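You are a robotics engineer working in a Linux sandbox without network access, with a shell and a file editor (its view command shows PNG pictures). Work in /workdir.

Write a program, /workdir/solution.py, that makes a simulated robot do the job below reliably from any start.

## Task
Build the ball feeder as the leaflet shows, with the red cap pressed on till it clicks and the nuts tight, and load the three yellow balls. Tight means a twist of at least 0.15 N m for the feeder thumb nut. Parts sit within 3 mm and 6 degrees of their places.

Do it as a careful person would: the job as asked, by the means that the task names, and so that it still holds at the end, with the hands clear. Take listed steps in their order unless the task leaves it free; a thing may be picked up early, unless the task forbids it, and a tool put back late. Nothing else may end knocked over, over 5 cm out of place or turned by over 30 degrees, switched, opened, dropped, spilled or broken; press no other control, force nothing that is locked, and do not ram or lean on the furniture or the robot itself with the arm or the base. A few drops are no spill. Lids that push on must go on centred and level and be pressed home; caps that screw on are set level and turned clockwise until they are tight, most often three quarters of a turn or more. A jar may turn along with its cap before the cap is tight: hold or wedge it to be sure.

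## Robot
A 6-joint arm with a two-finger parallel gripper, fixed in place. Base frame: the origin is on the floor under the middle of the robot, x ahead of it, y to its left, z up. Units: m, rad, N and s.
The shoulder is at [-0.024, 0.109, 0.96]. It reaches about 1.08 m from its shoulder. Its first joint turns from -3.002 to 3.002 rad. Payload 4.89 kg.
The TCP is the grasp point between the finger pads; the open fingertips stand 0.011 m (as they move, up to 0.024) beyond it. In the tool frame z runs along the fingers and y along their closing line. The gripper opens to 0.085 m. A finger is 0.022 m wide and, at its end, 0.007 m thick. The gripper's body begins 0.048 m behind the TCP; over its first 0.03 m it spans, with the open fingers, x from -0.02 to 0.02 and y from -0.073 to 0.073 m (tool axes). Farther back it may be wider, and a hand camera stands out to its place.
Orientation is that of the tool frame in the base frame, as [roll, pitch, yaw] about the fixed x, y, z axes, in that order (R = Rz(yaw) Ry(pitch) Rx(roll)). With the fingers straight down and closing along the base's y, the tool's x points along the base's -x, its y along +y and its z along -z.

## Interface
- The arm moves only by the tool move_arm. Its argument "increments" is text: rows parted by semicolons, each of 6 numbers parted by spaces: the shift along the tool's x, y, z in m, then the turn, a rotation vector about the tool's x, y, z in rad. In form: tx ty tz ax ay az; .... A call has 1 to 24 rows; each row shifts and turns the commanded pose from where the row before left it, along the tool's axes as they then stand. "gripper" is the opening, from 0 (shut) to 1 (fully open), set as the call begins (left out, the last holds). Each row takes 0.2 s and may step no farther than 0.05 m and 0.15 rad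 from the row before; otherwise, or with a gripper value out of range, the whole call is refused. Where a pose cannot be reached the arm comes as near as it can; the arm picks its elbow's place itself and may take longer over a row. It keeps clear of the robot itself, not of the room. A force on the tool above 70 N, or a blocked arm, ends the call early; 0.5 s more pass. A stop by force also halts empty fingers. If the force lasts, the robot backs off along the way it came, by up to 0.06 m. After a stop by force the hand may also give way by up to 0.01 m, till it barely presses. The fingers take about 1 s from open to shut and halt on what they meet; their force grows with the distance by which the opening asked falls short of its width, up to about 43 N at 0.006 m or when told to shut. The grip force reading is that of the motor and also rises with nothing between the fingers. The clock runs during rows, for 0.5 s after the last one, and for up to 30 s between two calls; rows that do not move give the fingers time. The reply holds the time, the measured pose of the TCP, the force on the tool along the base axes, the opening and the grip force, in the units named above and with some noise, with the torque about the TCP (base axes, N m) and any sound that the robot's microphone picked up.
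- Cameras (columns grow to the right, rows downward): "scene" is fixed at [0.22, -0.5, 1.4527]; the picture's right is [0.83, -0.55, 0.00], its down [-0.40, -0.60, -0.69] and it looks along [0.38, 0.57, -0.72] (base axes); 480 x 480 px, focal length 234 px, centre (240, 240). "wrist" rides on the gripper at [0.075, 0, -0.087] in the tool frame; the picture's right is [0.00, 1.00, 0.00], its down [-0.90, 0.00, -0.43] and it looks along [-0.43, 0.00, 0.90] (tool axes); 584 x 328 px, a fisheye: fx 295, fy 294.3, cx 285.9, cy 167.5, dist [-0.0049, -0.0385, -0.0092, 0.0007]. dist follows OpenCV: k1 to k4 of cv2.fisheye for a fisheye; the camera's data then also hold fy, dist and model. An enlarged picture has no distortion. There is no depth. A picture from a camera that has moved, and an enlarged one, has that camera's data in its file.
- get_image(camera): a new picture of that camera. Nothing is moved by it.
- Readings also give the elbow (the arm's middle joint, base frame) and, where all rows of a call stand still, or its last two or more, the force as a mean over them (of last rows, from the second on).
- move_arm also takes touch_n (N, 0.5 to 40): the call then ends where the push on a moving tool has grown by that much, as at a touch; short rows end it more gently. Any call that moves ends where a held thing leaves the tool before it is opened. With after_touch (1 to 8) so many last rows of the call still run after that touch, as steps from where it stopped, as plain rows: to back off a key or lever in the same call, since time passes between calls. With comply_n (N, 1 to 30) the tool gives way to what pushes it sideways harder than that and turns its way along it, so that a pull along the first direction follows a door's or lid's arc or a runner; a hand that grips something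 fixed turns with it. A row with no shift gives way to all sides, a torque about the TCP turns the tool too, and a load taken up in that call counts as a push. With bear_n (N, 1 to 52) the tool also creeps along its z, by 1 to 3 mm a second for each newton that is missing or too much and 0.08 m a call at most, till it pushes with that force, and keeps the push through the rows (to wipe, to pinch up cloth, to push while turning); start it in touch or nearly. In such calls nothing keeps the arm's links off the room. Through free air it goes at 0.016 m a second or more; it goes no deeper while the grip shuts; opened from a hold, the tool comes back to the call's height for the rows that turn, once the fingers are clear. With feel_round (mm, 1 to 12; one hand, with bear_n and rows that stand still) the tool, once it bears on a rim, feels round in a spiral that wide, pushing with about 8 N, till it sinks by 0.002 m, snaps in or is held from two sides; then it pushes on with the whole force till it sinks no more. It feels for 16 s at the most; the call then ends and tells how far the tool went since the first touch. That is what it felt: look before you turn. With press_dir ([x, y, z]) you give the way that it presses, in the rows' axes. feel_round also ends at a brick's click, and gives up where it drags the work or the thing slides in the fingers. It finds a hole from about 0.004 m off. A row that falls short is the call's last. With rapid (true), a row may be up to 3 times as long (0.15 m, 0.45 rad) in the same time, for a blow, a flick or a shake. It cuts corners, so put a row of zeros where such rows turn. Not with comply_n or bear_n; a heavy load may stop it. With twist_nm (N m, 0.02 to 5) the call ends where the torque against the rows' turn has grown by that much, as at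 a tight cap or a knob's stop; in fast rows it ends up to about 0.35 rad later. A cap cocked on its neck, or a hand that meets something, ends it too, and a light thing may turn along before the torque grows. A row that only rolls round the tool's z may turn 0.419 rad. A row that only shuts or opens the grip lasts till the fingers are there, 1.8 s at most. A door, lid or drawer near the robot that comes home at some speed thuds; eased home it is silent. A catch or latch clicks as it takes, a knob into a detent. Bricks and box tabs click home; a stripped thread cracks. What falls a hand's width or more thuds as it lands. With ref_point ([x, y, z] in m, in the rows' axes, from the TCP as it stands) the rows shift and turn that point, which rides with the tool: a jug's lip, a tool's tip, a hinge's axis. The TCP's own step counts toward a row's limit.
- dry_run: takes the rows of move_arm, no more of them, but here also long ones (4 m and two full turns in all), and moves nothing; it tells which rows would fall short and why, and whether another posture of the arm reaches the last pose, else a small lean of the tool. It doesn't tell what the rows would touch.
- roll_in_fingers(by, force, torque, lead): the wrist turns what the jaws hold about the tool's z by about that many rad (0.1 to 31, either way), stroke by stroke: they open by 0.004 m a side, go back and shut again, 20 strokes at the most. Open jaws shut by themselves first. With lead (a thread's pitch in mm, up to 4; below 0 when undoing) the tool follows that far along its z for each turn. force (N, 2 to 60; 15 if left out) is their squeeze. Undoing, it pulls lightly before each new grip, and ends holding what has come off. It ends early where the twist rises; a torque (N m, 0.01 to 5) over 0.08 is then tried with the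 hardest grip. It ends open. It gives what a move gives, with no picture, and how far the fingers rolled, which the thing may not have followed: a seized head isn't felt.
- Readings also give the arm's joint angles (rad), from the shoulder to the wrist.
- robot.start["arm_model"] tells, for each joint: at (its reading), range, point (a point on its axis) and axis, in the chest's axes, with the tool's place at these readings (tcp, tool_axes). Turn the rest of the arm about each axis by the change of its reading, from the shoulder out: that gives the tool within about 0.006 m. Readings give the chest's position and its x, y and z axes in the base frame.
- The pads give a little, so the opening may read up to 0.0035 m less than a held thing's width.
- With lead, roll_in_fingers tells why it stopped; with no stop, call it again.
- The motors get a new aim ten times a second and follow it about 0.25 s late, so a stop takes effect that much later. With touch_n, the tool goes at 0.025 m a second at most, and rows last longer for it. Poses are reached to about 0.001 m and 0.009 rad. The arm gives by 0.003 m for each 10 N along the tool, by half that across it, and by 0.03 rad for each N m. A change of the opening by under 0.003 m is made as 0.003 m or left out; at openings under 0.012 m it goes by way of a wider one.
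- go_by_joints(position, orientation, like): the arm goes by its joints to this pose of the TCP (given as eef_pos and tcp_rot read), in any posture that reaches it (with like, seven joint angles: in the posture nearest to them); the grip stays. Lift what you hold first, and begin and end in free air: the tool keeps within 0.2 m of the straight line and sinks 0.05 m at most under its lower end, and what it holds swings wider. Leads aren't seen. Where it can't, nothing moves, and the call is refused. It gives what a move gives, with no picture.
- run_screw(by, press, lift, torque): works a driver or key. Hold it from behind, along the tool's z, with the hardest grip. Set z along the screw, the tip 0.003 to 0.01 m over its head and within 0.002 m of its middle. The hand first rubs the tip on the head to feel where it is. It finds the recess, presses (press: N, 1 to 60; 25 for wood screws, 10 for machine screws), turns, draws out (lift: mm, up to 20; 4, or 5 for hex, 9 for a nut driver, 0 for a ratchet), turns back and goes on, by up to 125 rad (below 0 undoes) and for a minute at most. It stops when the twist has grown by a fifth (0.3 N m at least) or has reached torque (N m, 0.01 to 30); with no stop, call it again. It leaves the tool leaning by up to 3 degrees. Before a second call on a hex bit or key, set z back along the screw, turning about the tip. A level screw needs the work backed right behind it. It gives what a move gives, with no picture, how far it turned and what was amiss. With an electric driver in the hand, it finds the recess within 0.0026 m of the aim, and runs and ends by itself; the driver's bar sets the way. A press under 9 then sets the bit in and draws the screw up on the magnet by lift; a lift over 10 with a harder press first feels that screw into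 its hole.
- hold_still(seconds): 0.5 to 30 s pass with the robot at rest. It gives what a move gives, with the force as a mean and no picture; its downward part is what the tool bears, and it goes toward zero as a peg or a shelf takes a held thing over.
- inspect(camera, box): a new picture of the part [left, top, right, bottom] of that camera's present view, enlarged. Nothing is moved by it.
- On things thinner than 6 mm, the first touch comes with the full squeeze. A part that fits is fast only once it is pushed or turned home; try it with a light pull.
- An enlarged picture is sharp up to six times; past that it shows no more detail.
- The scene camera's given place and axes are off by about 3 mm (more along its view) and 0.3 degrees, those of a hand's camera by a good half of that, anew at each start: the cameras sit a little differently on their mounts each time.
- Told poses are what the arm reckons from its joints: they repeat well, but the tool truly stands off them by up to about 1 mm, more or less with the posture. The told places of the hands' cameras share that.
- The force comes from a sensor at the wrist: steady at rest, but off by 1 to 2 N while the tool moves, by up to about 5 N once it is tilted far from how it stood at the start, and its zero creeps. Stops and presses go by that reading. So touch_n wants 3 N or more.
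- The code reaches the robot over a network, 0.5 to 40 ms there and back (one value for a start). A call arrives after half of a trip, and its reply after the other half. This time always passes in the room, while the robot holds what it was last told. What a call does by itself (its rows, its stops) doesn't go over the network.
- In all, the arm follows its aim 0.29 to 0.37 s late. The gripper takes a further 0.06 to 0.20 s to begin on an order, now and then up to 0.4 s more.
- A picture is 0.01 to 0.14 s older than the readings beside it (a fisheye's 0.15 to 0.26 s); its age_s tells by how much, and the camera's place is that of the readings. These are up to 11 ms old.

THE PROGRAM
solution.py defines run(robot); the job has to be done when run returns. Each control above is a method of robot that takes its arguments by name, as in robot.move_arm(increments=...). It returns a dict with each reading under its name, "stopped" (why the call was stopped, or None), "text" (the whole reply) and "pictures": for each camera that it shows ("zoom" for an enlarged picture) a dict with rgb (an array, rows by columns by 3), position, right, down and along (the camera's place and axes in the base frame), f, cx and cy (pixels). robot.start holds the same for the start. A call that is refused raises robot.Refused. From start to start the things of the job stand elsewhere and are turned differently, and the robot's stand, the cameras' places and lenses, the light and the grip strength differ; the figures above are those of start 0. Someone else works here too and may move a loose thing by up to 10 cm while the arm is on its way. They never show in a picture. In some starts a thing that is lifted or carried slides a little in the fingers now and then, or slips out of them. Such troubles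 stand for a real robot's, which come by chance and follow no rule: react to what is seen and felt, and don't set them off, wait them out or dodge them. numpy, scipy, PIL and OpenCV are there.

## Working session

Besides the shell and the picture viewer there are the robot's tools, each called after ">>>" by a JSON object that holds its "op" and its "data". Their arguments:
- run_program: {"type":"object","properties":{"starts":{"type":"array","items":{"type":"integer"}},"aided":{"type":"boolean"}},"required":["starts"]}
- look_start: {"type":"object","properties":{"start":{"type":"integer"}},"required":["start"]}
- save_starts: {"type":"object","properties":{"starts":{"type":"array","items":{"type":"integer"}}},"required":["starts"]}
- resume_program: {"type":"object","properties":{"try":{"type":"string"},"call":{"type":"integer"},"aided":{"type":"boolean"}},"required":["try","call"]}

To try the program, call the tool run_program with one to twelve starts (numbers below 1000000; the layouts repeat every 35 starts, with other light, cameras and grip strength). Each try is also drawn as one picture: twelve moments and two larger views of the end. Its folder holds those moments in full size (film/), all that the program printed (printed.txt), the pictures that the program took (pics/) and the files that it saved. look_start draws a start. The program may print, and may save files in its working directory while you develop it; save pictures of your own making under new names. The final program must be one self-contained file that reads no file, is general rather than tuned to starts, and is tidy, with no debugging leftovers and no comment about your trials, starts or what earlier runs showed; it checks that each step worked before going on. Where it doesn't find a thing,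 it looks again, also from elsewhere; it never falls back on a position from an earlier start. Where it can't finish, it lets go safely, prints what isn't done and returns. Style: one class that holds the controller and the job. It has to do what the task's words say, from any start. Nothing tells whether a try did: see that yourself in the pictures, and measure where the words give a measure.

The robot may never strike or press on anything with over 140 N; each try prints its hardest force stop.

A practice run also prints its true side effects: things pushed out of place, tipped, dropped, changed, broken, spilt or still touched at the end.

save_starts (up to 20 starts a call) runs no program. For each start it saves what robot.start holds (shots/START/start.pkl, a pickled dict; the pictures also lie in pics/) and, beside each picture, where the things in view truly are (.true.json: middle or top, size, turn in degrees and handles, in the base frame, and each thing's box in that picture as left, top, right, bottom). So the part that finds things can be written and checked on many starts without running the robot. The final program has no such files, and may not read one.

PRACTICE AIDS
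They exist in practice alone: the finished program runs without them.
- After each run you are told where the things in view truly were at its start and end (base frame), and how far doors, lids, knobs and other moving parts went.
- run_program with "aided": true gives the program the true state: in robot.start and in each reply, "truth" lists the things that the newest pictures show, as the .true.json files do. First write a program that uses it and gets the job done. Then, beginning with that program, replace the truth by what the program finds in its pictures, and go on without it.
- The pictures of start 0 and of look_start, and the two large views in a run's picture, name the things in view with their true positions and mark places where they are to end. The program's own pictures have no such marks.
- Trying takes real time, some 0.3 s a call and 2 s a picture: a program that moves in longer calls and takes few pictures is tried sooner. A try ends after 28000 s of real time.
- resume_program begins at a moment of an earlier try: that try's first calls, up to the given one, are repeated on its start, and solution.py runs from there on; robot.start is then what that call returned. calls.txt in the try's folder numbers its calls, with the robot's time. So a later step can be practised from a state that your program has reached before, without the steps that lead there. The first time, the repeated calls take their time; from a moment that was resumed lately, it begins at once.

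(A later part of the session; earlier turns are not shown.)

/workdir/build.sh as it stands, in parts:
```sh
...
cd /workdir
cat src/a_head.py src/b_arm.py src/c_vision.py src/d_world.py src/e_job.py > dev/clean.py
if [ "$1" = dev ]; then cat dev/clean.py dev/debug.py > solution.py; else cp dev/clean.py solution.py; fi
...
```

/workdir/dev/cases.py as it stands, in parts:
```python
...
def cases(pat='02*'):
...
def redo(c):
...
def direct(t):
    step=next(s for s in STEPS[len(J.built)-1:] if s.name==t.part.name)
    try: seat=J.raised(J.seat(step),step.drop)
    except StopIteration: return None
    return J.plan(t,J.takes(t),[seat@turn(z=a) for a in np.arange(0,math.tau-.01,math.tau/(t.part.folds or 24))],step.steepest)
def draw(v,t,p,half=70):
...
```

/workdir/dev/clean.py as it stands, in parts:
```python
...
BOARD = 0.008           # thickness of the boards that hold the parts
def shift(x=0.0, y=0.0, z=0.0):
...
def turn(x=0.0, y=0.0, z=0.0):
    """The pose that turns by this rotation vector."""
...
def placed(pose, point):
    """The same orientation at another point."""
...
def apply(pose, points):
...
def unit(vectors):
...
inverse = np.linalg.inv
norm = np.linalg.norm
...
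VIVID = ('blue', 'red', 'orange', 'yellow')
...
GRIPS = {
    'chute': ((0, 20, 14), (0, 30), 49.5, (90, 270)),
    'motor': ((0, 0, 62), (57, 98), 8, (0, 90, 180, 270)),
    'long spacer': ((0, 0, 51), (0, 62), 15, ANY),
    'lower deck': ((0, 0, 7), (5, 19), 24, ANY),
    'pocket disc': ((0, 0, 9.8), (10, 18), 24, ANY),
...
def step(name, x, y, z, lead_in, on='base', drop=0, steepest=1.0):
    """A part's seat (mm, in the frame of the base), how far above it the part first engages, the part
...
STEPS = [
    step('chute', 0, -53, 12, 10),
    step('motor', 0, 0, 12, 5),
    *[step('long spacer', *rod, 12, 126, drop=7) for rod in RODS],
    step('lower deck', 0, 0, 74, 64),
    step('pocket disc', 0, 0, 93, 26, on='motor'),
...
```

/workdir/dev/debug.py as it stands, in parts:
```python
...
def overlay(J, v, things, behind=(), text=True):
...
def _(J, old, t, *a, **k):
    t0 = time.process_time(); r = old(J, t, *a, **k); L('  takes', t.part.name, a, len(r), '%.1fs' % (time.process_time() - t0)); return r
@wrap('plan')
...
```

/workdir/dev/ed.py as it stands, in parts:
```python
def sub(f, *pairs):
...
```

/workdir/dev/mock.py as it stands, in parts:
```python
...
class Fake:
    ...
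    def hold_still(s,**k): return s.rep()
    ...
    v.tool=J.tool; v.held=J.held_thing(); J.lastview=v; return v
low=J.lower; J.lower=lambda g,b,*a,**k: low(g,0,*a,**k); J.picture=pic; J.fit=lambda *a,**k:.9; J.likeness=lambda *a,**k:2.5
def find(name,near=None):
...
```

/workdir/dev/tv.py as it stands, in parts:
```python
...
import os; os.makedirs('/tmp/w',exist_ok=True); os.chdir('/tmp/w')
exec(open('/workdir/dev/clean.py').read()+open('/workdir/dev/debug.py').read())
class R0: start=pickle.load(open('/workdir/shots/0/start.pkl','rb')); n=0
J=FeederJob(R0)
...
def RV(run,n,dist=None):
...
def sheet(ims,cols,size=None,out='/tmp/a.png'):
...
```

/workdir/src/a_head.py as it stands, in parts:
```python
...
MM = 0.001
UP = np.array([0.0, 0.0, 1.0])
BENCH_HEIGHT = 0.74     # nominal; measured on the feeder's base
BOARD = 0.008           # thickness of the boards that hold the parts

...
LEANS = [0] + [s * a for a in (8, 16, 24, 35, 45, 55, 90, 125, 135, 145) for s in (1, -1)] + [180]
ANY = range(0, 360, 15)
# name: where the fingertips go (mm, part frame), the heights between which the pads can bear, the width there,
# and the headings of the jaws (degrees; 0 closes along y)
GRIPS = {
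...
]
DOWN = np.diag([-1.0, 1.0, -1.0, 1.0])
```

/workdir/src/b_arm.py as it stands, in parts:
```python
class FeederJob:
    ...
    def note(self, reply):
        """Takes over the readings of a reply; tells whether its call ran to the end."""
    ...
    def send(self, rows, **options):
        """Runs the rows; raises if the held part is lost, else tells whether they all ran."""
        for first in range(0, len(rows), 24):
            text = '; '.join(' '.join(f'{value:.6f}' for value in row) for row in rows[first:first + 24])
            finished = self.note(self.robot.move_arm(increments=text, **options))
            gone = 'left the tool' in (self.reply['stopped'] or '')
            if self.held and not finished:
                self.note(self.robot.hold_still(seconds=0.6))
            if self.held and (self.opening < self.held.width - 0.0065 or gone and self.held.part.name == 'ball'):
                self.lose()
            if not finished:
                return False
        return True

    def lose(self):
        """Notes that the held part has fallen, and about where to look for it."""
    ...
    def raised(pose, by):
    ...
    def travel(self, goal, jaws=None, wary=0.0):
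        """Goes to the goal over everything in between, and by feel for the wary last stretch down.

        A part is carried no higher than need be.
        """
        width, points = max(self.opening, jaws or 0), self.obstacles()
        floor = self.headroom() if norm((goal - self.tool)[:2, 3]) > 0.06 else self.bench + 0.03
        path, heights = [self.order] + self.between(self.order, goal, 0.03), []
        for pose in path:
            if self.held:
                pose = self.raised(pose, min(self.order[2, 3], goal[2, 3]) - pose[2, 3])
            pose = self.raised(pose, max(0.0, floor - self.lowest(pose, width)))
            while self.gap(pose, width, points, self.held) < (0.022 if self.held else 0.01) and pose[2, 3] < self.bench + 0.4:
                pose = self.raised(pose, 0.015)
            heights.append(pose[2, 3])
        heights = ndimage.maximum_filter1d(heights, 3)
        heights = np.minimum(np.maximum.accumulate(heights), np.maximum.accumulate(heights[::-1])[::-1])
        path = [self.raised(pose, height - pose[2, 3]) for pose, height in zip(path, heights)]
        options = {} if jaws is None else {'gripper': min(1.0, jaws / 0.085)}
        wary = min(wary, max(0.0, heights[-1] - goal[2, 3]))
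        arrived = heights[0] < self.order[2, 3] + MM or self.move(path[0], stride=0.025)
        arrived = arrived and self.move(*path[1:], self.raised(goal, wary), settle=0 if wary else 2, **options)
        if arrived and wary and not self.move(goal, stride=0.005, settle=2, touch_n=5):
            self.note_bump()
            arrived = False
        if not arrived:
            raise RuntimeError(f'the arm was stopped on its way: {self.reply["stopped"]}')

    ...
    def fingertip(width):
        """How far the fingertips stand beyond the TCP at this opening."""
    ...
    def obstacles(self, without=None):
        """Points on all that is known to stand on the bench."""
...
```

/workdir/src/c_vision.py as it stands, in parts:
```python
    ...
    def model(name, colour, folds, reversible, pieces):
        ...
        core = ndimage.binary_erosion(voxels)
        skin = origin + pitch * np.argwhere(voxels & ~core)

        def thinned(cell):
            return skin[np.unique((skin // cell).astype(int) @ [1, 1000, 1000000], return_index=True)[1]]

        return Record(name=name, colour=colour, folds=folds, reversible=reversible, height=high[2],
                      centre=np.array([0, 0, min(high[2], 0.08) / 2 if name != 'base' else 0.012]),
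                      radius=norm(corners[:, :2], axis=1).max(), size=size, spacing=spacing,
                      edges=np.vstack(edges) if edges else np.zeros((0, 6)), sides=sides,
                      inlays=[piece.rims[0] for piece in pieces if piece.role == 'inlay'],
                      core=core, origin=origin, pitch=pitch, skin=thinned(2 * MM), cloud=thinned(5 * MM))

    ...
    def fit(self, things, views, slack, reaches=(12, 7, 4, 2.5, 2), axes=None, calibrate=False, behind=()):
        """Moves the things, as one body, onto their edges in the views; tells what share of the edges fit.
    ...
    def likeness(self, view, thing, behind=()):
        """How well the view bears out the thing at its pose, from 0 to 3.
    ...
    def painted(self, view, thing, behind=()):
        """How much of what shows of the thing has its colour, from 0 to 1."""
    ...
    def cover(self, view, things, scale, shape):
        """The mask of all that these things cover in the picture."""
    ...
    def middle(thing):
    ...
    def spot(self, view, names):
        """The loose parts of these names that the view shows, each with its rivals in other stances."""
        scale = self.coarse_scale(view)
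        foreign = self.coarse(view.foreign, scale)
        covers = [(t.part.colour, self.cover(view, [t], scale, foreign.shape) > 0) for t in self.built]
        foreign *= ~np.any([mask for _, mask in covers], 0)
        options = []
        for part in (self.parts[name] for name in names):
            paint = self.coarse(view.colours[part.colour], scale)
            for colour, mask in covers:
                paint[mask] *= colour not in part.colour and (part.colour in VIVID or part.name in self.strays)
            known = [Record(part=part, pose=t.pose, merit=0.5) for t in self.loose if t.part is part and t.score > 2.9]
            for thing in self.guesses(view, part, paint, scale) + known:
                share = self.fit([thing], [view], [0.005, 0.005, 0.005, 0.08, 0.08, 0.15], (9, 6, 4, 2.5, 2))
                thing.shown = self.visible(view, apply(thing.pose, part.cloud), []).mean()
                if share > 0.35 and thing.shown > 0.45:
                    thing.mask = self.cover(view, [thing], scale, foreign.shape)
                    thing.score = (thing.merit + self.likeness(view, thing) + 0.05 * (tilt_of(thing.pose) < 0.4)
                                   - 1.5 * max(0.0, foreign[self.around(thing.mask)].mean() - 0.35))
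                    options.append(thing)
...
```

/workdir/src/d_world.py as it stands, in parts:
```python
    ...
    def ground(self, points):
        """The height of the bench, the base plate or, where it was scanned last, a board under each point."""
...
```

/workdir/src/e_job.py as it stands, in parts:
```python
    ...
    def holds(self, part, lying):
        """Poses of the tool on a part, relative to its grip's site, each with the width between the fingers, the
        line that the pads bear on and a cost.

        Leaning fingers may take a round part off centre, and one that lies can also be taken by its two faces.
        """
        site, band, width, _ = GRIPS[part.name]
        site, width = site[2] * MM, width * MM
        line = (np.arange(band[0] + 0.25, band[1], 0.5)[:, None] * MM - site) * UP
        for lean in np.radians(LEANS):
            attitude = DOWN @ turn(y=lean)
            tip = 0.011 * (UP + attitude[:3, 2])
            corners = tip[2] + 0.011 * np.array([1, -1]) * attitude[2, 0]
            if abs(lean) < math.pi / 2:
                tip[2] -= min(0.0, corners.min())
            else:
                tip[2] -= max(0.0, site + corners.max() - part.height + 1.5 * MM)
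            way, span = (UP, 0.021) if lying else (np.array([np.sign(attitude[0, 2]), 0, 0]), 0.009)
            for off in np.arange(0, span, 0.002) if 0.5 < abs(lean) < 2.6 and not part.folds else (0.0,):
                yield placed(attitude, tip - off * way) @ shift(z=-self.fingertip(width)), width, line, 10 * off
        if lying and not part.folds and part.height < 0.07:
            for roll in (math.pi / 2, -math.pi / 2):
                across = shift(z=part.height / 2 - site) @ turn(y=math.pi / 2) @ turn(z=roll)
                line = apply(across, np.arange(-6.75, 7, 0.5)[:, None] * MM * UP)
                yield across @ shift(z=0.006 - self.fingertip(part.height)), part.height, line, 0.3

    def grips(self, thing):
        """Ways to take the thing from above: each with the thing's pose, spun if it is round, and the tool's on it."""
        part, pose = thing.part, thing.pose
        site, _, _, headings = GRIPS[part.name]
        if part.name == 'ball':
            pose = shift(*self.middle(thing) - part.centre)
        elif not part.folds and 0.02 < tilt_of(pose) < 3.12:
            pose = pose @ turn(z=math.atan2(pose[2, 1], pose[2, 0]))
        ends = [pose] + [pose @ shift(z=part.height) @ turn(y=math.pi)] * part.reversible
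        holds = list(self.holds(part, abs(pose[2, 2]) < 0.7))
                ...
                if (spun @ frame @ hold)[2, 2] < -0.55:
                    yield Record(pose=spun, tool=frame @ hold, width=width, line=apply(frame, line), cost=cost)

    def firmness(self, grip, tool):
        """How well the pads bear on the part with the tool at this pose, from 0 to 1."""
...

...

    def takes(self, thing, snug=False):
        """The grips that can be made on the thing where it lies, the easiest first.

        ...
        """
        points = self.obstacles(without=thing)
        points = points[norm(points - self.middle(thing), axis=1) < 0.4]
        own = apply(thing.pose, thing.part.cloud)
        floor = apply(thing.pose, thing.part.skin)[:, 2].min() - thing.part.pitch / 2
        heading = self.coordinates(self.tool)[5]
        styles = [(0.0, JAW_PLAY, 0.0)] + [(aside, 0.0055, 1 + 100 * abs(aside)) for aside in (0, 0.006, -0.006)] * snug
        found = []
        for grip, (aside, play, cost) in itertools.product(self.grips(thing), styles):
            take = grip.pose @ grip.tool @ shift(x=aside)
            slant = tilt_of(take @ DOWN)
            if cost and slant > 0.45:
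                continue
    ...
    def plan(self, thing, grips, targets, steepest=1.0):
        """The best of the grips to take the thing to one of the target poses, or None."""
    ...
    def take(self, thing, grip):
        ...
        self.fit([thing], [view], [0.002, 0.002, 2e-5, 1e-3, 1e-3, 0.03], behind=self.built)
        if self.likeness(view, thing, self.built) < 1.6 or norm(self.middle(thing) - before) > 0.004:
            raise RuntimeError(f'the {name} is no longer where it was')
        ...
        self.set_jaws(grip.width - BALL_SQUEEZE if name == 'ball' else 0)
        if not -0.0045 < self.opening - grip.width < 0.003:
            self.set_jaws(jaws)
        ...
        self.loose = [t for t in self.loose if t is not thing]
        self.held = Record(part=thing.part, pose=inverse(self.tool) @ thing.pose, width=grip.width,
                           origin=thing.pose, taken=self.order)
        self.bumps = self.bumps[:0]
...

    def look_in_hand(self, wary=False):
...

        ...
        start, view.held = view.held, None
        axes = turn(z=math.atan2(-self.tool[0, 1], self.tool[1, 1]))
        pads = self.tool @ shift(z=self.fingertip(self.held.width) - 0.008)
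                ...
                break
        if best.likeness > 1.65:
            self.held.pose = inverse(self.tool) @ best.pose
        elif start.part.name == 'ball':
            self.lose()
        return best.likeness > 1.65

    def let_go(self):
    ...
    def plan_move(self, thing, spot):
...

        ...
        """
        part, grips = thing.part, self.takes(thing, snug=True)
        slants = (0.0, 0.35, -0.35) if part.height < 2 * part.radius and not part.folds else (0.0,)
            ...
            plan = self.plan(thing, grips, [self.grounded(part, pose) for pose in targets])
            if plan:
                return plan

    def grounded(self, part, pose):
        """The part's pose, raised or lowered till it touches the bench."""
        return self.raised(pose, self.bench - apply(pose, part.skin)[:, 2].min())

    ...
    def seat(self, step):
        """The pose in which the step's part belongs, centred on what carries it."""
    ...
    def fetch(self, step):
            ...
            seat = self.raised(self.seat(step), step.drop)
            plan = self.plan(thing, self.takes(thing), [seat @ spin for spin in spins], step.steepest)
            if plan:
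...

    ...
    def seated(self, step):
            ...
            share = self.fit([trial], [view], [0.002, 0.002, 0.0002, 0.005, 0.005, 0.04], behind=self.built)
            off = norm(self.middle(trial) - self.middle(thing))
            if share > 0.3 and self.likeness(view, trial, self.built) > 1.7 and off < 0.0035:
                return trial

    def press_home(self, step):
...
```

```bash
cd /workdir && cat > /tmp/e8.py <<'EOF'
exec(open('/workdir/dev/ed.py').read())
sub('c_vision.py',"""        covers = [(t.part.colour, self.cover(view, [t], scale, foreign.shape) > 0) for t in self.built]
        foreign *= ~np.any([mask for _, mask in covers], 0)
""","""        feeder = np.full(foreign.shape, '', 'U20')
        for thing in self.built:
            feeder[self.cover(view, [thing], scale, foreign.shape) > 0] = thing.part.colour
        foreign *= feeder == ''
""","""            for colour, mask in covers:
                paint[mask] *= colour not in part.colour and (part.colour in VIVID or part.name in self.strays)
""","""            if part.colour not in VIVID:
                paint *= np.isin(feeder, ['', 'grey', 'orange'] if part.name in self.strays else [''])
            paint *= feeder != part.colour
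""")
EOF
python3 /tmp/e8.py && ./build.sh dev && cat > /tmp/t9.py <<'EOF'
exec(open('/workdir/dev/cases.py').read())
L=lambda *a:None
ims=[]
for f in sorted(glob.glob('/workdir/runs/022*/log.txt')):
    run=f.split('/')[-2]
    for l in open(f):
        m=re.match(r'  inhand (ball|tube) view (\d+)',l)
        if m:
            v=RV(run,int(m[2])); t=v.held; v.held=None; print(run,m[1],m[2],'hand painted %.2f like %.2f'%(J.painted(v,t),J.likeness(v,t)))
        m=re.match(r'  fit seated ball view (\d+)',l)
        if m:
            v=RV(run,int(m[1])); k=len(J.built)-1; out=[]
            for dz in (0,.04):
                t=Record(part=J.parts['ball'],pose=J.raised(J.seat(STEPS[k]),dz)); p0=t.pose
                sh=J.fit([t],[v],[0.002, 0.002, 0.0002, 0.005, 0.005, 0.04],behind=J.built)
                out.append('share %.2f like %.2f paint %.2f off %.1f'%(sh,J.likeness(v,t,J.built),J.painted(v,t,J.built),1000*norm((t.pose-p0)[:3,3])))
                if dz==0: im=overlay(J,v,[t],J.built,False); im=np.uint8(255*(im/255.)**.7); cv2.putText(im,'%s %s k%d'%(run[9:],m[1],k),(3,25),0,.8,(255,255,255),2); ims.append(cv2.resize(im,(250,250)))
            print(run,m[1],k,' | '.join(out))
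sheet(ims,6)
EOF
python3 /tmp/t9.py
```

```text
1731 solution.py
022_start36 tube 316 hand painted 1.00 like 1.44
022_start36 tube 319 hand painted 0.67 like 1.56
022_start36 tube 570 hand painted 0.99 like 2.00
022_start36 tube 572 hand painted 1.00 like 1.59
022_start36 ball 618 hand painted 0.95 like 1.79
022_start36 ball 621 hand painted 0.97 like 1.76
022_start36 632 17 share 0.54 like 2.02 paint 0.82 off 0.4 | share 0.47 like 1.13 paint 0.49 off 0.4
022_start36 ball 646 hand painted 0.91 like 1.63
022_start36 ball 649 hand painted 1.00 like 1.79
022_start36 657 18 share 0.90 like 2.76 paint 1.00 off 1.8 | share 0.29 like 1.38 paint 1.00 off 1.7
022_start36 ball 671 hand painted 0.93 like 1.57
022_start36 ball 674 hand painted 0.99 like 1.74
022_start36 684 19 share 0.85 like 2.09 paint 1.00 off 1.0 | share 0.44 like 1.68 paint 0.86 off 0.9
022_start42 tube 447 hand painted 0.89 like 1.33
022_start42 tube 449 hand painted 1.00 like 1.89
022_start42 ball 498 hand painted 0.94 like 1.64
022_start42 ball 501 hand painted 0.97 like 1.44
022_start42 511 17 share 0.52 like 1.89 paint 0.85 off 0.9 | share 0.38 like 0.98 paint 0.45 off 0.4
022_start42 ball 525 hand painted 0.88 like 1.31
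022_start42 ball 528 hand painted 1.00 like 1.88
022_start42 537 18 share 1.00 like 2.88 paint 1.00 off 1.4 | share 0.25 like 1.30 paint 1.00 off 1.0
022_start42 ball 551 hand painted 0.89 like 1.33
022_start42 ball 554 hand painted 1.00 like 1.94
022_start42 563 19 share 0.97 like 2.18 paint 1.00 off 0.7 | share 0.29 like 1.21 paint 0.80 off 0.6
022_start44 tube 445 hand painted 1.00 like 1.44
022_start44 tube 448 hand painted 1.00 like 1.68
022_start44 ball 521 hand painted 0.90 like 1.30
022_start44 ball 524 hand painted 0.98 like 1.44
022_start44 531 17 share 0.53 like 1.72 paint 0.80 off 0.8 | share 0.31 like 0.89 paint 0.46 off 1.0
022_start44 ball 545 hand painted 0.98 like 1.62
022_start44 ball 548 hand painted 1.00 like 1.79
022_start44 555 18 share 1.00 like 2.69 paint 1.00 off 2.4 | share 0.41 like 1.50 paint 1.00 off 1.2
022_start44 ball 569 hand painted 0.85 like 1.37
022_start44 ball 572 hand painted 1.00 like 1.91
022_start44 583 19 share 0.91 like 2.01 paint 1.00 off 0.9 | share 0.26 like 1.18 paint 0.81 off 1.0
022_start51 tube 471 hand painted 0.95 like 1.45
022_start51 tube 473 hand painted 1.00 like 1.80
022_start51 ball 523 hand painted 0.91 like 1.45
022_start51 ball 526 hand painted 1.00 like 1.53
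022_start51 534 17 share 0.65 like 1.85 paint 0.89 off 2.1 | share 0.36 like 0.97 paint 0.49 off 0.5
022_start51 ball 548 hand painted 0.91 like 1.55
022_start51 ball 551 hand painted 1.00 like 1.75
022_start51 559 18 share 0.98 like 2.74 paint 1.00 off 1.5 | share 0.49 like 1.52 paint 1.00 off 1.1
022_start51 ball 573 hand painted 0.90 like 1.46
022_start51 ball 576 hand painted 1.00 like 1.98
022_start51 583 19 share 0.95 like 2.11 paint 1.00 off 1.0 | share 0.36 like 1.38 paint 0.83 off 0.3
022_start54 tube 598 hand painted 0.89 like 1.38
022_start54 tube 600 hand painted 1.00 like 1.84
022_start54 ball 649 hand painted 0.88 like 1.62
022_start54 ball 652 hand painted 1.00 like 1.88
022_start54 660 17 share 0.47 like 1.62 paint 0.78 off 0.7 | share 0.46 like 0.99 paint 0.42 off 0.4
022_start54 662 17 share 0.45 like 1.59 paint 0.77 off 0.6 | share 0.43 like 0.99 paint 0.42 off 0.6
022_start54 665 17 share 0.49 like 1.72 paint 0.82 off 0.4 | share 0.50 like 1.07 paint 0.46 off 0.6
022_start54 667 17 share 0.53 like 1.72 paint 0.82 off 0.5 | share 0.49 like 1.06 paint 0.45 off 0.5
022_start54 ball 680 hand painted 0.95 like 1.75
022_start54 ball 683 hand painted 1.00 like 1.91
022_start54 693 18 share 0.85 like 2.72 paint 1.00 off 1.4 | share 0.26 like 1.32 paint 1.00 off 1.4
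022_start54 ball 707 hand painted 0.88 like 1.45
022_start54 ball 710 hand painted 1.00 like 1.95
022_start54 718 19 share 0.79 like 1.94 paint 1.00 off 1.3 | share 0.36 like 1.52 paint 0.83 off 0.9
```

View /tmp/a.png

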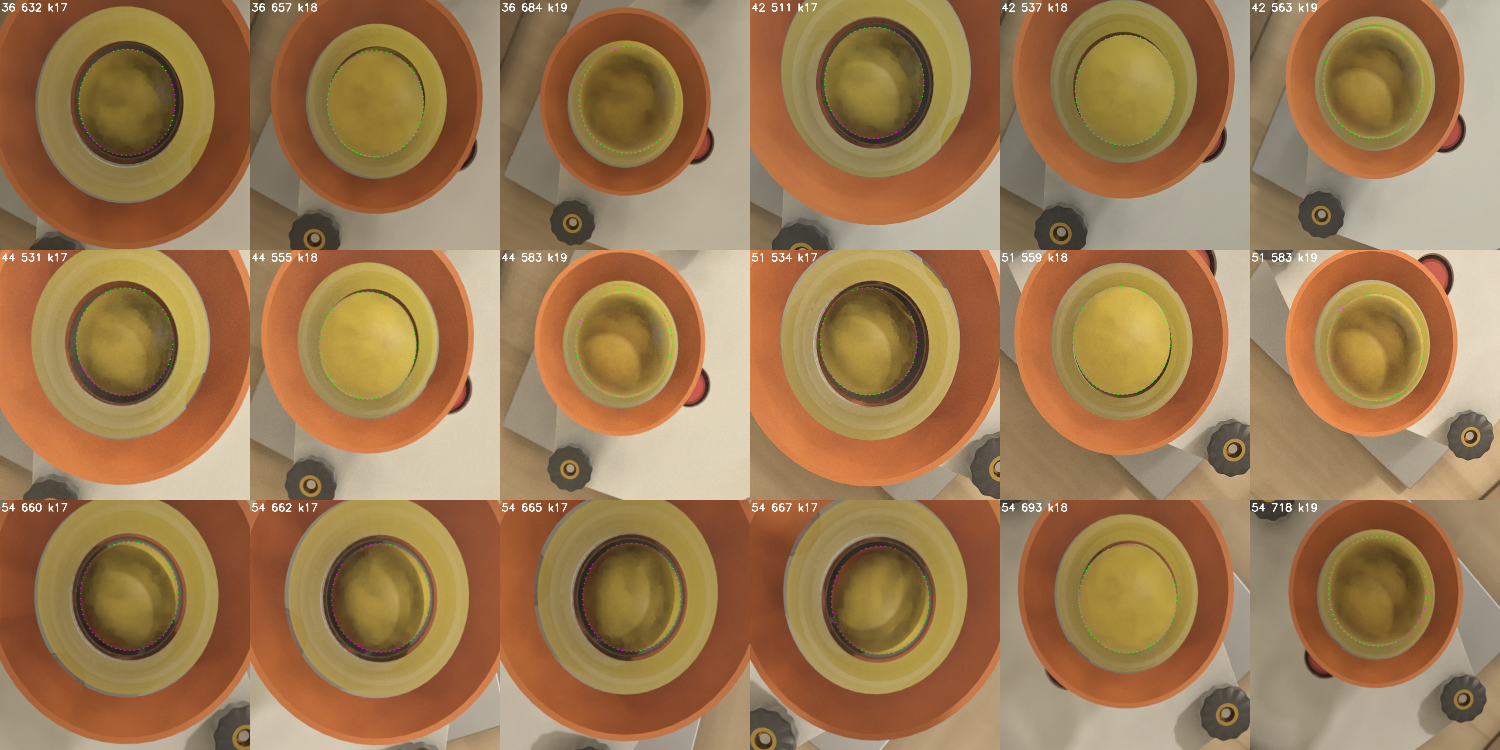

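```bash
cd /workdir && python3 - <<'EOF'
import re,glob,collections,numpy as np
R=collections.defaultdict(list)
for f in glob.glob('runs/022*/log.txt'):
    for l in open(f):
        m=re.match(r'  fit (take|seated|check_base) (.*) view (\d+) share (\S+) (like (\S+))?',l)
        if m: R[m[1],m[2] if m[1]!='check_base' else ''].append((float(m[6] or 0),float(m[4])))
        m=re.match(r'  inhand (.*) view \d+ like (\S+)',l)
        if m: R['hand',m[1]].append((float(m[2]),0))
for k in sorted(R):
    v=np.array(R[k]); print(k,len(v),'like',np.sort(v[:,0])[:4],'med',np.median(v[:,0]).round(2),'share',np.sort(v[:,1])[:3] if v[:,1].any() else '')
EOF
```

```text
('check_base', '') 126 like [0. 0. 0. 0.] med 0.0 share [0.64 0.66 0.66]
('hand', 'ball') 30 like [1.72 1.73 1.81 1.81] med 2.01 share 
('hand', 'cap') 12 like [2.05 2.13 2.17 2.2 ] med 2.4 share 
('hand', 'chute') 16 like [2.07 2.27 2.27 2.29] med 2.33 share 
('hand', 'collar') 10 like [2.06 2.09 2.14 2.14] med 2.18 share 
('hand', 'long spacer') 48 like [2.15 2.19 2.23 2.25] med 2.48 share 
('hand', 'lower deck') 14 like [2.09 2.11 2.11 2.12] med 2.22 share 
('hand', 'motor') 16 like [2.04 2.1  2.1  2.11] med 2.17 share 
('hand', 'nut') 43 like [1.79 1.91 2.19 2.2 ] med 2.37 share 
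('hand', 'pocket disc') 14 like [2.24 2.25 2.26 2.28] med 2.33 share 
('hand', 'short spacer') 36 like [2.1  2.13 2.15 2.15] med 2.35 share 
('hand', 'top deck') 12 like [2.23 2.29 2.42 2.44] med 2.46 share 
('hand', 'tube') 12 like [1.7  1.81 1.92 1.97] med 2.0 share 
('seated', 'ball') 18 like [1.59 1.62 1.72 1.72] med 2.01 share [0.45 0.47 0.49]
('seated', 'cap') 6 like [2.79 2.82 2.83 2.84] med 2.84 share [0.81 0.86 0.86]
('seated', 'chute') 8 like [2.52 2.53 2.55 2.55] med 2.56 share [0.74 0.79 0.79]
('seated', 'collar') 5 like [2.12 2.14 2.16 2.2 ] med 2.16 share [0.59 0.61 0.61]
('seated', 'long spacer') 23 like [2.33 2.35 2.39 2.44] med 2.6 share [0.83 0.86 0.88]
('seated', 'lower deck') 7 like [2.18 2.21 2.26 2.28] med 2.28 share [0.77 0.79 0.85]
('seated', 'motor') 8 like [2.03 2.33 2.35 2.38] med 2.42 share [0.52 0.58 0.59]
('seated', 'nut') 17 like [2.23 2.25 2.26 2.27] med 2.33 share [0.54 0.55 0.56]
('seated', 'pocket disc') 7 like [2.35 2.37 2.38 2.42] med 2.42 share [0.82 0.84 0.85]
('seated', 'short spacer') 18 like [2.13 2.17 2.17 2.18] med 2.44 share [0.81 0.81 0.82]
('seated', 'top deck') 6 like [2.33 2.35 2.45 2.46] med 2.46 share [0.76 0.77 0.83]
('seated', 'tube') 5 like [1.87 2.03 2.05 2.07] med 2.05 share [0.59 0.65 0.65]
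('take', 'ball') 16 like [2.86 2.87 2.88 2.89] med 2.92 share [1. 1. 1.]
('take', 'cap') 10 like [1.83 2.03 2.16 2.38] med 2.72 share [0.45 0.5  0.55]
('take', 'chute') 8 like [2.45 2.48 2.51 2.54] med 2.55 share [0.64 0.65 0.71]
('take', 'collar') 6 like [0.3  2.49 2.55 2.57] med 2.56 share [0.01 0.63 0.64]
('take', 'long spacer') 28 like [2.46 2.49 2.49 2.5 ] med 2.66 share [0.63 0.66 0.67]
('take', 'lower deck') 7 like [2.31 2.32 2.33 2.36] med 2.36 share [0.8  0.8  0.85]
('take', 'motor') 8 like [2.18 2.2  2.22 2.28] med 2.31 share [0.53 0.56 0.57]
('take', 'nut') 24 like [0.   1.9  2.16 2.18] med 2.44 share [0.   0.31 0.45]
('take', 'pocket disc') 9 like [0.65 2.34 2.38 2.4 ] med 2.41 share [0.08 0.86 0.87]
('take', 'short spacer') 20 like [2.56 2.63 2.64 2.64] med 2.74 share [0.71 0.76 0.76]
('take', 'top deck') 7 like [0.8  2.42 2.51 2.52] med 2.52 share [0.16 0.77 0.83]
('take', 'tube') 6 like [1.84 1.87 2.29 2.33] med 2.31 share [0.38 0.38 0.61]
```

```bash
cd /workdir && cat > /tmp/e9.py <<'EOF'
exec(open('/workdir/dev/ed.py').read())
sub('c_vision.py',"spacing=spacing,\n","spacing=spacing,\n                      proof=1.45 if colour == 'clear' else 1.65,\n")
sub('e_job.py',"self.likeness(view, thing, self.built) < 1.6 or","self.likeness(view, thing, self.built) < thing.part.proof or",
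"        axes = turn(z=math.atan2(-self.tool","""        if start.part.name == 'ball':
            return self.painted(view, start) > 0.4 or self.lose()
        axes = turn(z=math.atan2(-self.tool""",
"""        if best.likeness > 1.65:
            self.held.pose = inverse(self.tool) @ best.pose
        elif start.part.name == 'ball':
            self.lose()
        return best.likeness > 1.65
""","""        if best.likeness > start.part.proof:
            self.held.pose = inverse(self.tool) @ best.pose
        return best.likeness > start.part.proof
""",
"""            off = norm(self.middle(trial) - self.middle(thing))
            if share > 0.3 and self.likeness(view, trial, self.built) > 1.7 and off < 0.0035:
                return trial
""","""            if step.name == 'ball':
                shows = self.painted(view, trial, self.built) > 0.55 and (share > 0.62 or self.built[-1].part.name != 'ball')
            else:
                shows = share > 0.3 and self.likeness(view, trial, self.built) > thing.part.proof + 0.1
            if shows and norm(self.middle(trial) - self.middle(thing)) < 0.004:
                return trial
""",
"""        points = self.obstacles(without=thing)
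        points = points[norm(points - self.middle(thing), axis=1) < 0.4]
        own = apply(thing.pose, thing.part.cloud)
        floor = apply(thing.pose, thing.part.skin)[:, 2].min() - thing.part.pitch / 2
""","""        middle, points = self.middle(thing), self.obstacles(without=thing)
        points = points[norm(points - middle, axis=1) < 0.4]
        own = apply(thing.pose, thing.part.cloud)
        floor = apply(thing.pose, thing.part.skin)[:, 2].min() - thing.part.pitch / 2
        if floor > self.bench + 0.05:
            floor = points[(norm(points[:, :2] - middle[:2], axis=1) < 0.008) & (points[:, 2] < middle[2]), 2].max(initial=floor)
""")
EOF
python3 /tmp/e9.py && ./build.sh dev && cat > dev/mc.py <<'EOF'
exec(open('/workdir/dev/cases.py').read())
import collections,random
from scipy.spatial import cKDTree
L=lambda *a:None
rng=np.random.default_rng(int(sys.argv[1])); random.seed(int(sys.argv[1]))
C=[c for c in cases('022*') if c.ok and c.name in('long spacer','short spacer','nut','cap') and c.like>2.4]
R=collections.defaultdict(collections.Counter); t0=time.time()
while time.time()-t0<float(sys.argv[2]):
    c=random.choice(C); t,a,b=redo(c)
    if t is None or not J.boards: continue
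    J.loose=[o for o in J.loose if o is not t]; keep=list(J.loose); part=t.part; base=J.built[0].pose
    tree=cKDTree(J.obstacles())
    for kind in ('edge','plate side','on plate','free'):
        for _ in range(30):
            tilt=random.choice([math.pi/2]*3+([0,math.pi] if part.size<.03 else [])); yaw=rng.uniform(0,6.28); z=J.bench
            if kind=='edge':
                k,s=random.choice(J.boards); p=k+s[0]*rng.uniform(); out=-unit(s[1])
            elif kind=='plate side':
                q=random.choice([(1,0),(-1,0),(0,1),(0,-1)]); u=rng.uniform(-1,1); p=apply(base,np.array([q[0]*.095+q[1]*u*.095,q[1]*.088+q[0]*u*.088,0]))[:2]; out=base[:2,:2]@q
            elif kind=='on plate': p=apply(base,np.array([rng.uniform(-.085,.085),rng.uniform(-.08,.08),0]))[:2]; out=np.zeros(2); z+=.012
            else: p=c.mid[:2]+rng.uniform(-.06,.06,2); out=np.zeros(2); z+=BOARD
            if out.any() and rng.uniform()<.5: yaw=math.atan2(out[1],out[0])+math.pi/2+rng.normal(0,.1)
            pose=placed(turn(z=yaw)@turn(y=tilt),np.r_[p,0])@shift(*-part.centre); pose=J.raised(J.grounded(part,pose),z-J.bench+.00025)
            if out.any(): pose=shift(*out*(.0005-((apply(pose,part.skin)[:,:2]-p)@out).min()))@pose
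            sk=apply(pose,part.skin); hi=sk[sk[:,2]>z+.004]
            if tree.query(hi)[0].min()>.003 and (kind not in('edge','plate side') or J.ground(sk).mean()<J.bench+.002): break
        else: continue
        th=Record(part=part,pose=pose,score=3,view=a); J.loose=keep+[th]
        g=J.takes(th,True); res='ok' if g else 'none'
        if not g:
            J.loose=[o for o in J.loose if o.part.name not in GRIPS]
            if J.takes(th,True): res='blocker'
        R[kind,part.name][res]+=1
        if res=='none' and kind!='on plate': print(kind,part.name,c.run,c.a,'tilt %.0f'%np.degrees(tilt),'from base',apply(inverse(base),J.middle(th))*1000,'built',len(J.built),flush=True)
for k in sorted(R): print(k,dict(R[k]))
EOF
(OMP_NUM_THREADS=1 python3 dev/mc.py 1 480 > /tmp/mc1.txt 2>&1 & OMP_NUM_THREADS=1 python3 dev/mc.py 2 480 > /tmp/mc2.txt 2>&1; wait); cat /tmp/mc1.txt /tmp/mc2.txt
```

```text
1737 solution.py
plate side nut 022_start53 405 tilt 90 from base [-52.7   98.6   11.44] built 14
plate side short spacer 022_start54 258 tilt 90 from base [-43.35 105.59   7.51] built 10
plate side cap 022_start46 257 tilt 90 from base [105.69  74.63   8.4 ] built 8
plate side cap 022_start46 268 tilt 90 from base [105.85  38.32   8.44] built 8
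plate side cap 022_start44 218 tilt 90 from base [105.83 -30.29   8.81] built 8
plate side nut 022_start44 379 tilt 90 from base [-93.76  98.45  11.42] built 14
plate side short spacer 022_start44 273 tilt 90 from base [113.08  -9.97   7.96] built 10
plate side long spacer 022_start44 103 tilt 90 from base [-74.59  97.91   7.17] built 4
plate side short spacer 022_start44 273 tilt 90 from base [-86.35 105.76   7.4 ] built 10
('edge', 'cap') {'ok': 9}
('edge', 'long spacer') {'ok': 18, 'blocker': 2}
('edge', 'nut') {'ok': 13}
('edge', 'short spacer') {'ok': 13, 'blocker': 1}
('free', 'cap') {'ok': 9}
('free', 'long spacer') {'ok': 20}
('free', 'nut') {'ok': 13}
('free', 'short spacer') {'ok': 14}
('on plate', 'cap') {'none': 3, 'ok': 6}
('on plate', 'long spacer') {'ok': 19, 'none': 1}
('on plate', 'nut') {'ok': 9, 'none': 4}
('on plate', 'short spacer') {'none': 5, 'ok': 9}
('plate side', 'cap') {'none': 3, 'ok': 2}
('plate side', 'long spacer') {'ok': 17, 'blocker': 1, 'none': 1}
('plate side', 'nut') {'none': 2, 'ok': 10}
('plate side', 'short spacer') {'none': 3, 'ok': 7, 'blocker': 1}
plate side short spacer 022_start36 296 tilt 90 from base [80.61 98.72  7.62] built 11
plate side nut 022_start51 393 tilt 90 from base [106.77  77.7   11.97] built 14
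plate side cap 022_start46 246 tilt 90 from base [105.35  51.33   8.43] built 8
plate side cap 022_start46 268 tilt 90 from base [104.92  71.06   8.41] built 8
plate side nut 022_start53 369 tilt 90 from base [-93.27  99.79  11.3 ] built 13
('edge', 'cap') {'ok': 6, 'blocker': 2}
('edge', 'long spacer') {'ok': 19, 'blocker': 1}
('edge', 'nut') {'ok': 16}
('edge', 'short spacer') {'ok': 9}
('free', 'cap') {'ok': 8}
('free', 'long spacer') {'ok': 20}
('free', 'nut') {'ok': 16}
('free', 'short spacer') {'ok': 9}
('on plate', 'cap') {'ok': 5, 'none': 3}
('on plate', 'long spacer') {'ok': 19, 'none': 1}
('on plate', 'nut') {'none': 8, 'ok': 8}
('on plate', 'short spacer') {'ok': 5, 'none': 4}
('plate side', 'cap') {'none': 2, 'ok': 1}
('plate side', 'long spacer') {'ok': 16}
('plate side', 'nut') {'ok': 14, 'none': 2}
('plate side', 'short spacer') {'none': 1, 'ok': 5, 'blocker': 1}
```

```bash
cd /workdir && cat > /tmp/e10.py <<'EOF'
exec(open('/workdir/dev/ed.py').read())
sub('e_job.py',"    def firmness(self",'''    def pinches(self, thing):
        """Rough grips from any side, in which a small thing turns until it sits between the fingers."""
        middle, body = self.middle(thing), apply(thing.pose, thing.part.skin)
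        line = apply(inverse(thing.pose), middle + ACROSS)
        for heading, lean in itertools.product(np.radians(ANY), np.radians(LEANS[:13])):
            tool = placed(turn(z=heading) @ DOWN @ turn(y=lean), middle)
            width = np.ptp(body @ tool[:3, 1])
            if width < 0.07:
                tool = inverse(thing.pose) @ tool @ shift(z=0.008 - self.fingertip(width))
                yield Record(pose=thing.pose, tool=tool, width=width, line=line, cost=10 * width, give=width - 0.01)

    def firmness(self''',
"line=apply(frame, line), cost=cost)","line=apply(frame, line), cost=cost,\n                                 give=0.0045)",
"line = apply(across, np.arange(-6.75, 7, 0.5)[:, None] * MM * UP)\n                yield across @ shift(z=0.006 - self.fingertip(part.height)), part.height, line, 0.3",
"yield across @ shift(z=0.006 - self.fingertip(part.height)), part.height, apply(across, ACROSS), 0.3",
"def takes(self, thing, snug=False):\n        \"\"\"The grips that can be made","def takes(self, thing, grips, snug=False):\n        \"\"\"Those of the grips that can be made",
"itertools.product(self.grips(thing), styles)","itertools.product(grips, styles)",
"if cost and slant > 0.45:","if cost and slant > 0.65:",
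"self.takes(thing, snug=True)","self.takes(thing, self.grips(thing), snug=True)",
"self.takes(thing), [seat","self.takes(thing, self.grips(thing)), [seat",
"""            if plan:
                return plan

    def grounded""","""            if plan:
                return plan
        targets = [self.grounded(part, placed(turn(z=a) @ thing.pose, spot)) for a in np.radians(ANY)]
        return self.plan(thing, self.takes(thing, self.pinches(thing), snug=True), targets)

    def grounded""",
"if not -0.0045 < self.opening - grip.width < 0.003:","if not -grip.give < self.opening - grip.width < 0.003:",
"pose=inverse(self.tool) @ thing.pose, width=grip.width,\n                           origin=thing.pose, taken=self.order)",
"pose=inverse(self.tool) @ thing.pose, origin=thing.pose, taken=self.order,\n                           width=min(grip.width, self.opening + 0.003))")
sub('a_head.py',"DOWN = np.diag([-1.0, 1.0, -1.0, 1.0])\n","",
"UP = np.array([0.0, 0.0, 1.0])\n","UP = np.array([0.0, 0.0, 1.0])\nDOWN = np.diag([-1.0, 1.0, -1.0, 1.0])      # the tool's orientation with the fingers straight down\n",
"ANY = range(0, 360, 15)\n","ANY = range(0, 360, 15)\nACROSS = np.arange(-6.75, 7, 0.5)[:, None] * MM * UP    # a line across the face of a small part\n")
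sub('/workdir/dev/debug.py',"t.part.name, a, len(r)","t.part.name, k, len(r)")
sub('/workdir/dev/cases.py',"J.takes(t)","J.takes(t,J.grips(t))")
sub('/workdir/dev/mc.py',"g=J.takes(th,True); res='ok' if g else 'none'","g=J.takes(th,J.grips(th),True); res='ok' if g else 'none'\n        if not g and J.takes(th,J.pinches(th),True): g=res='pinch'",
"if J.takes(th,True)","if J.takes(th,J.grips(th),True)","('edge','plate side','on plate','free')","('plate side','on plate')*3")
EOF
python3 /tmp/e10.py && ./build.sh dev && (OMP_NUM_THREADS=1 python3 dev/mc.py 1 400 > /tmp/mc1.txt 2>&1 & OMP_NUM_THREADS=1 python3 dev/mc.py 2 400 > /tmp/mc2.txt 2>&1; wait); cat /tmp/mc1.txt /tmp/mc2.txt
```

```text
1751 solution.py
('on plate', 'cap') {'ok': 17, 'none': 4}
('on plate', 'long spacer') {'ok': 23, 'pinch': 1}
('on plate', 'nut') {'ok': 10, 'pinch': 2}
('on plate', 'short spacer') {'ok': 13, 'none': 3, 'pinch': 2}
('plate side', 'cap') {'pinch': 3, 'ok': 4}
('plate side', 'long spacer') {'ok': 21}
('plate side', 'nut') {'ok': 11}
('plate side', 'short spacer') {'ok': 12, 'pinch': 1}
('on plate', 'cap') {'ok': 4, 'none': 2}
('on plate', 'long spacer') {'ok': 21}
('on plate', 'nut') {'none': 7, 'ok': 10, 'pinch': 1}
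('on plate', 'short spacer') {'ok': 13, 'pinch': 3, 'none': 2}
('plate side', 'cap') {'pinch': 2}
('plate side', 'long spacer') {'ok': 17}
('plate side', 'nut') {'ok': 15, 'pinch': 1}
('plate side', 'short spacer') {'pinch': 1, 'ok': 9}
```

```bash
cd /workdir && cat > /tmp/e11.py <<'EOF'
exec(open('/workdir/dev/ed.py').read())
sub('e_job.py',"pose=inverse(self.tool) @ thing.pose, origin=thing.pose, taken=self.order,\n                           width=min(grip.width, self.opening + 0.003))",
"pose=inverse(self.tool) @ thing.pose, width=grip.width,\n                           origin=thing.pose, taken=self.order)")
sub('b_arm.py',"""            if self.held and not finished:
                self.note(self.robot.hold_still(seconds=0.6))
            if self.held and (self.opening < self.held.width - 0.0065 or gone and self.held.part.name == 'ball'):
""","""            if self.held and (gone or not finished or self.opening < self.held.width - 0.0065):
                self.note(self.robot.hold_still(seconds=1.0))
            if self.held and (self.opening < 0.003 or gone and self.held.part.name == 'ball'):
""","(gone or not finished or","(not finished or",
"""        heights = ndimage.maximum_filter1d(heights, 3)
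""","""        heights = ndimage.maximum_filter1d(heights, 3)
        heights[[0, -1]] = np.maximum(heights[[0, -1]], [self.order[2, 3], goal[2, 3]])
""","wary = min(wary, max(0.0, heights[-1] - goal[2, 3]))","wary = min(wary, heights[-1] - goal[2, 3])",
"""f'the arm was stopped on its way: {self.reply["stopped"]}'""","'the arm was stopped on its way'")
EOF
python3 /tmp/e11.py && ./build.sh dev && sed -i 's/J.likeness=lambda \*a,\*\*k:2.5/J.likeness=lambda *a,**k:2.5; J.painted=lambda *a,**k:1/' dev/mock.py && time python3 dev/mock.py; grep -h "w=[0-4]\.[0-9] g=[0-9][0-9]" runs/022*/log.txt | awk '{for(i=1;i<=NF;i++) if($i ~ /^w=/) print $i}' | sort | uniq -c; grep -h -A3 "STEP 1 motor" runs/022*/log.txt >/dev/null; grep -h "inhand motor" -B1 runs/022*/log.txt | grep -o "w=[0-9.]* g=[0-9]*" | sort | uniq -c
```

```text
1752 solution.py
     28 w=0.0
      2 w=7.9 g=23
      2 w=7.9 g=30
      1 w=7.9 g=39
      1 w=7.9 g=40
      2 w=7.9 g=44
      2 w=8.0 g=23
      1 w=8.0 g=32
      1 w=8.0 g=33
      2 w=8.1 g=22
      2 w=8.1 g=44Traceback (most recent call last):
  File "/workdir/dev/mock.py", line 24, in <module>
    J.built=J.built[:1]; J.build(); print('built',len(J.built))
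                         ~~~~~~~^^
  File "<string>", line 1601, in build
  File "<string>", line 1666, in <lambda>
  File "<string>", line 1722, in _
  File "<string>", line 1571, in fit_part
  File "<string>", line 1483, in fetch
  File "<string>", line 1289, in take
  File "<string>", line 322, in set_jaws
  File "<string>", line 229, in send
  File "/workdir/dev/mock.py", line 11, in move_arm
    if gripper is not None: s.w=max(gripper*.085,GRIPS[STEPS[len(J.built)-1].name][1]*MM-.003 if gripper==0 else 0)
                                                 ~~~~~~~~~~~~~~~~~~~~~~~~~~~~~~~~~~~~^~~
TypeError: can't multiply sequence by non-int of type 'float'

real	0m1.570s
user	0m1.565s
sys	0m0.179s
```

```bash
cd /workdir && ls && cat build.sh && wc -l src/*.py && grep -n "GRIPS" dev/mock.py
```

```text
__pycache__
build.sh
dev
pics
runs
shots
solution.py
src
src_021
src_022
src_022b
start0
#!/bin/bash
cd /workdir
cat src/a_head.py src/b_arm.py src/c_vision.py src/d_world.py src/e_job.py > dev/clean.py
if [ "$1" = dev ]; then cat dev/clean.py dev/debug.py > solution.py; else cp dev/clean.py solution.py; fi
python -m py_compile solution.py && wc -l solution.py
  184 src/a_head.py
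  243 src/b_arm.py
  428 src/c_vision.py
  278 src/d_world.py
  493 src/e_job.py
 1626 total
11:        if gripper is not None: s.w=max(gripper*.085,GRIPS[STEPS[len(J.built)-1].name][1]*MM-.003 if gripper==0 else 0)
```

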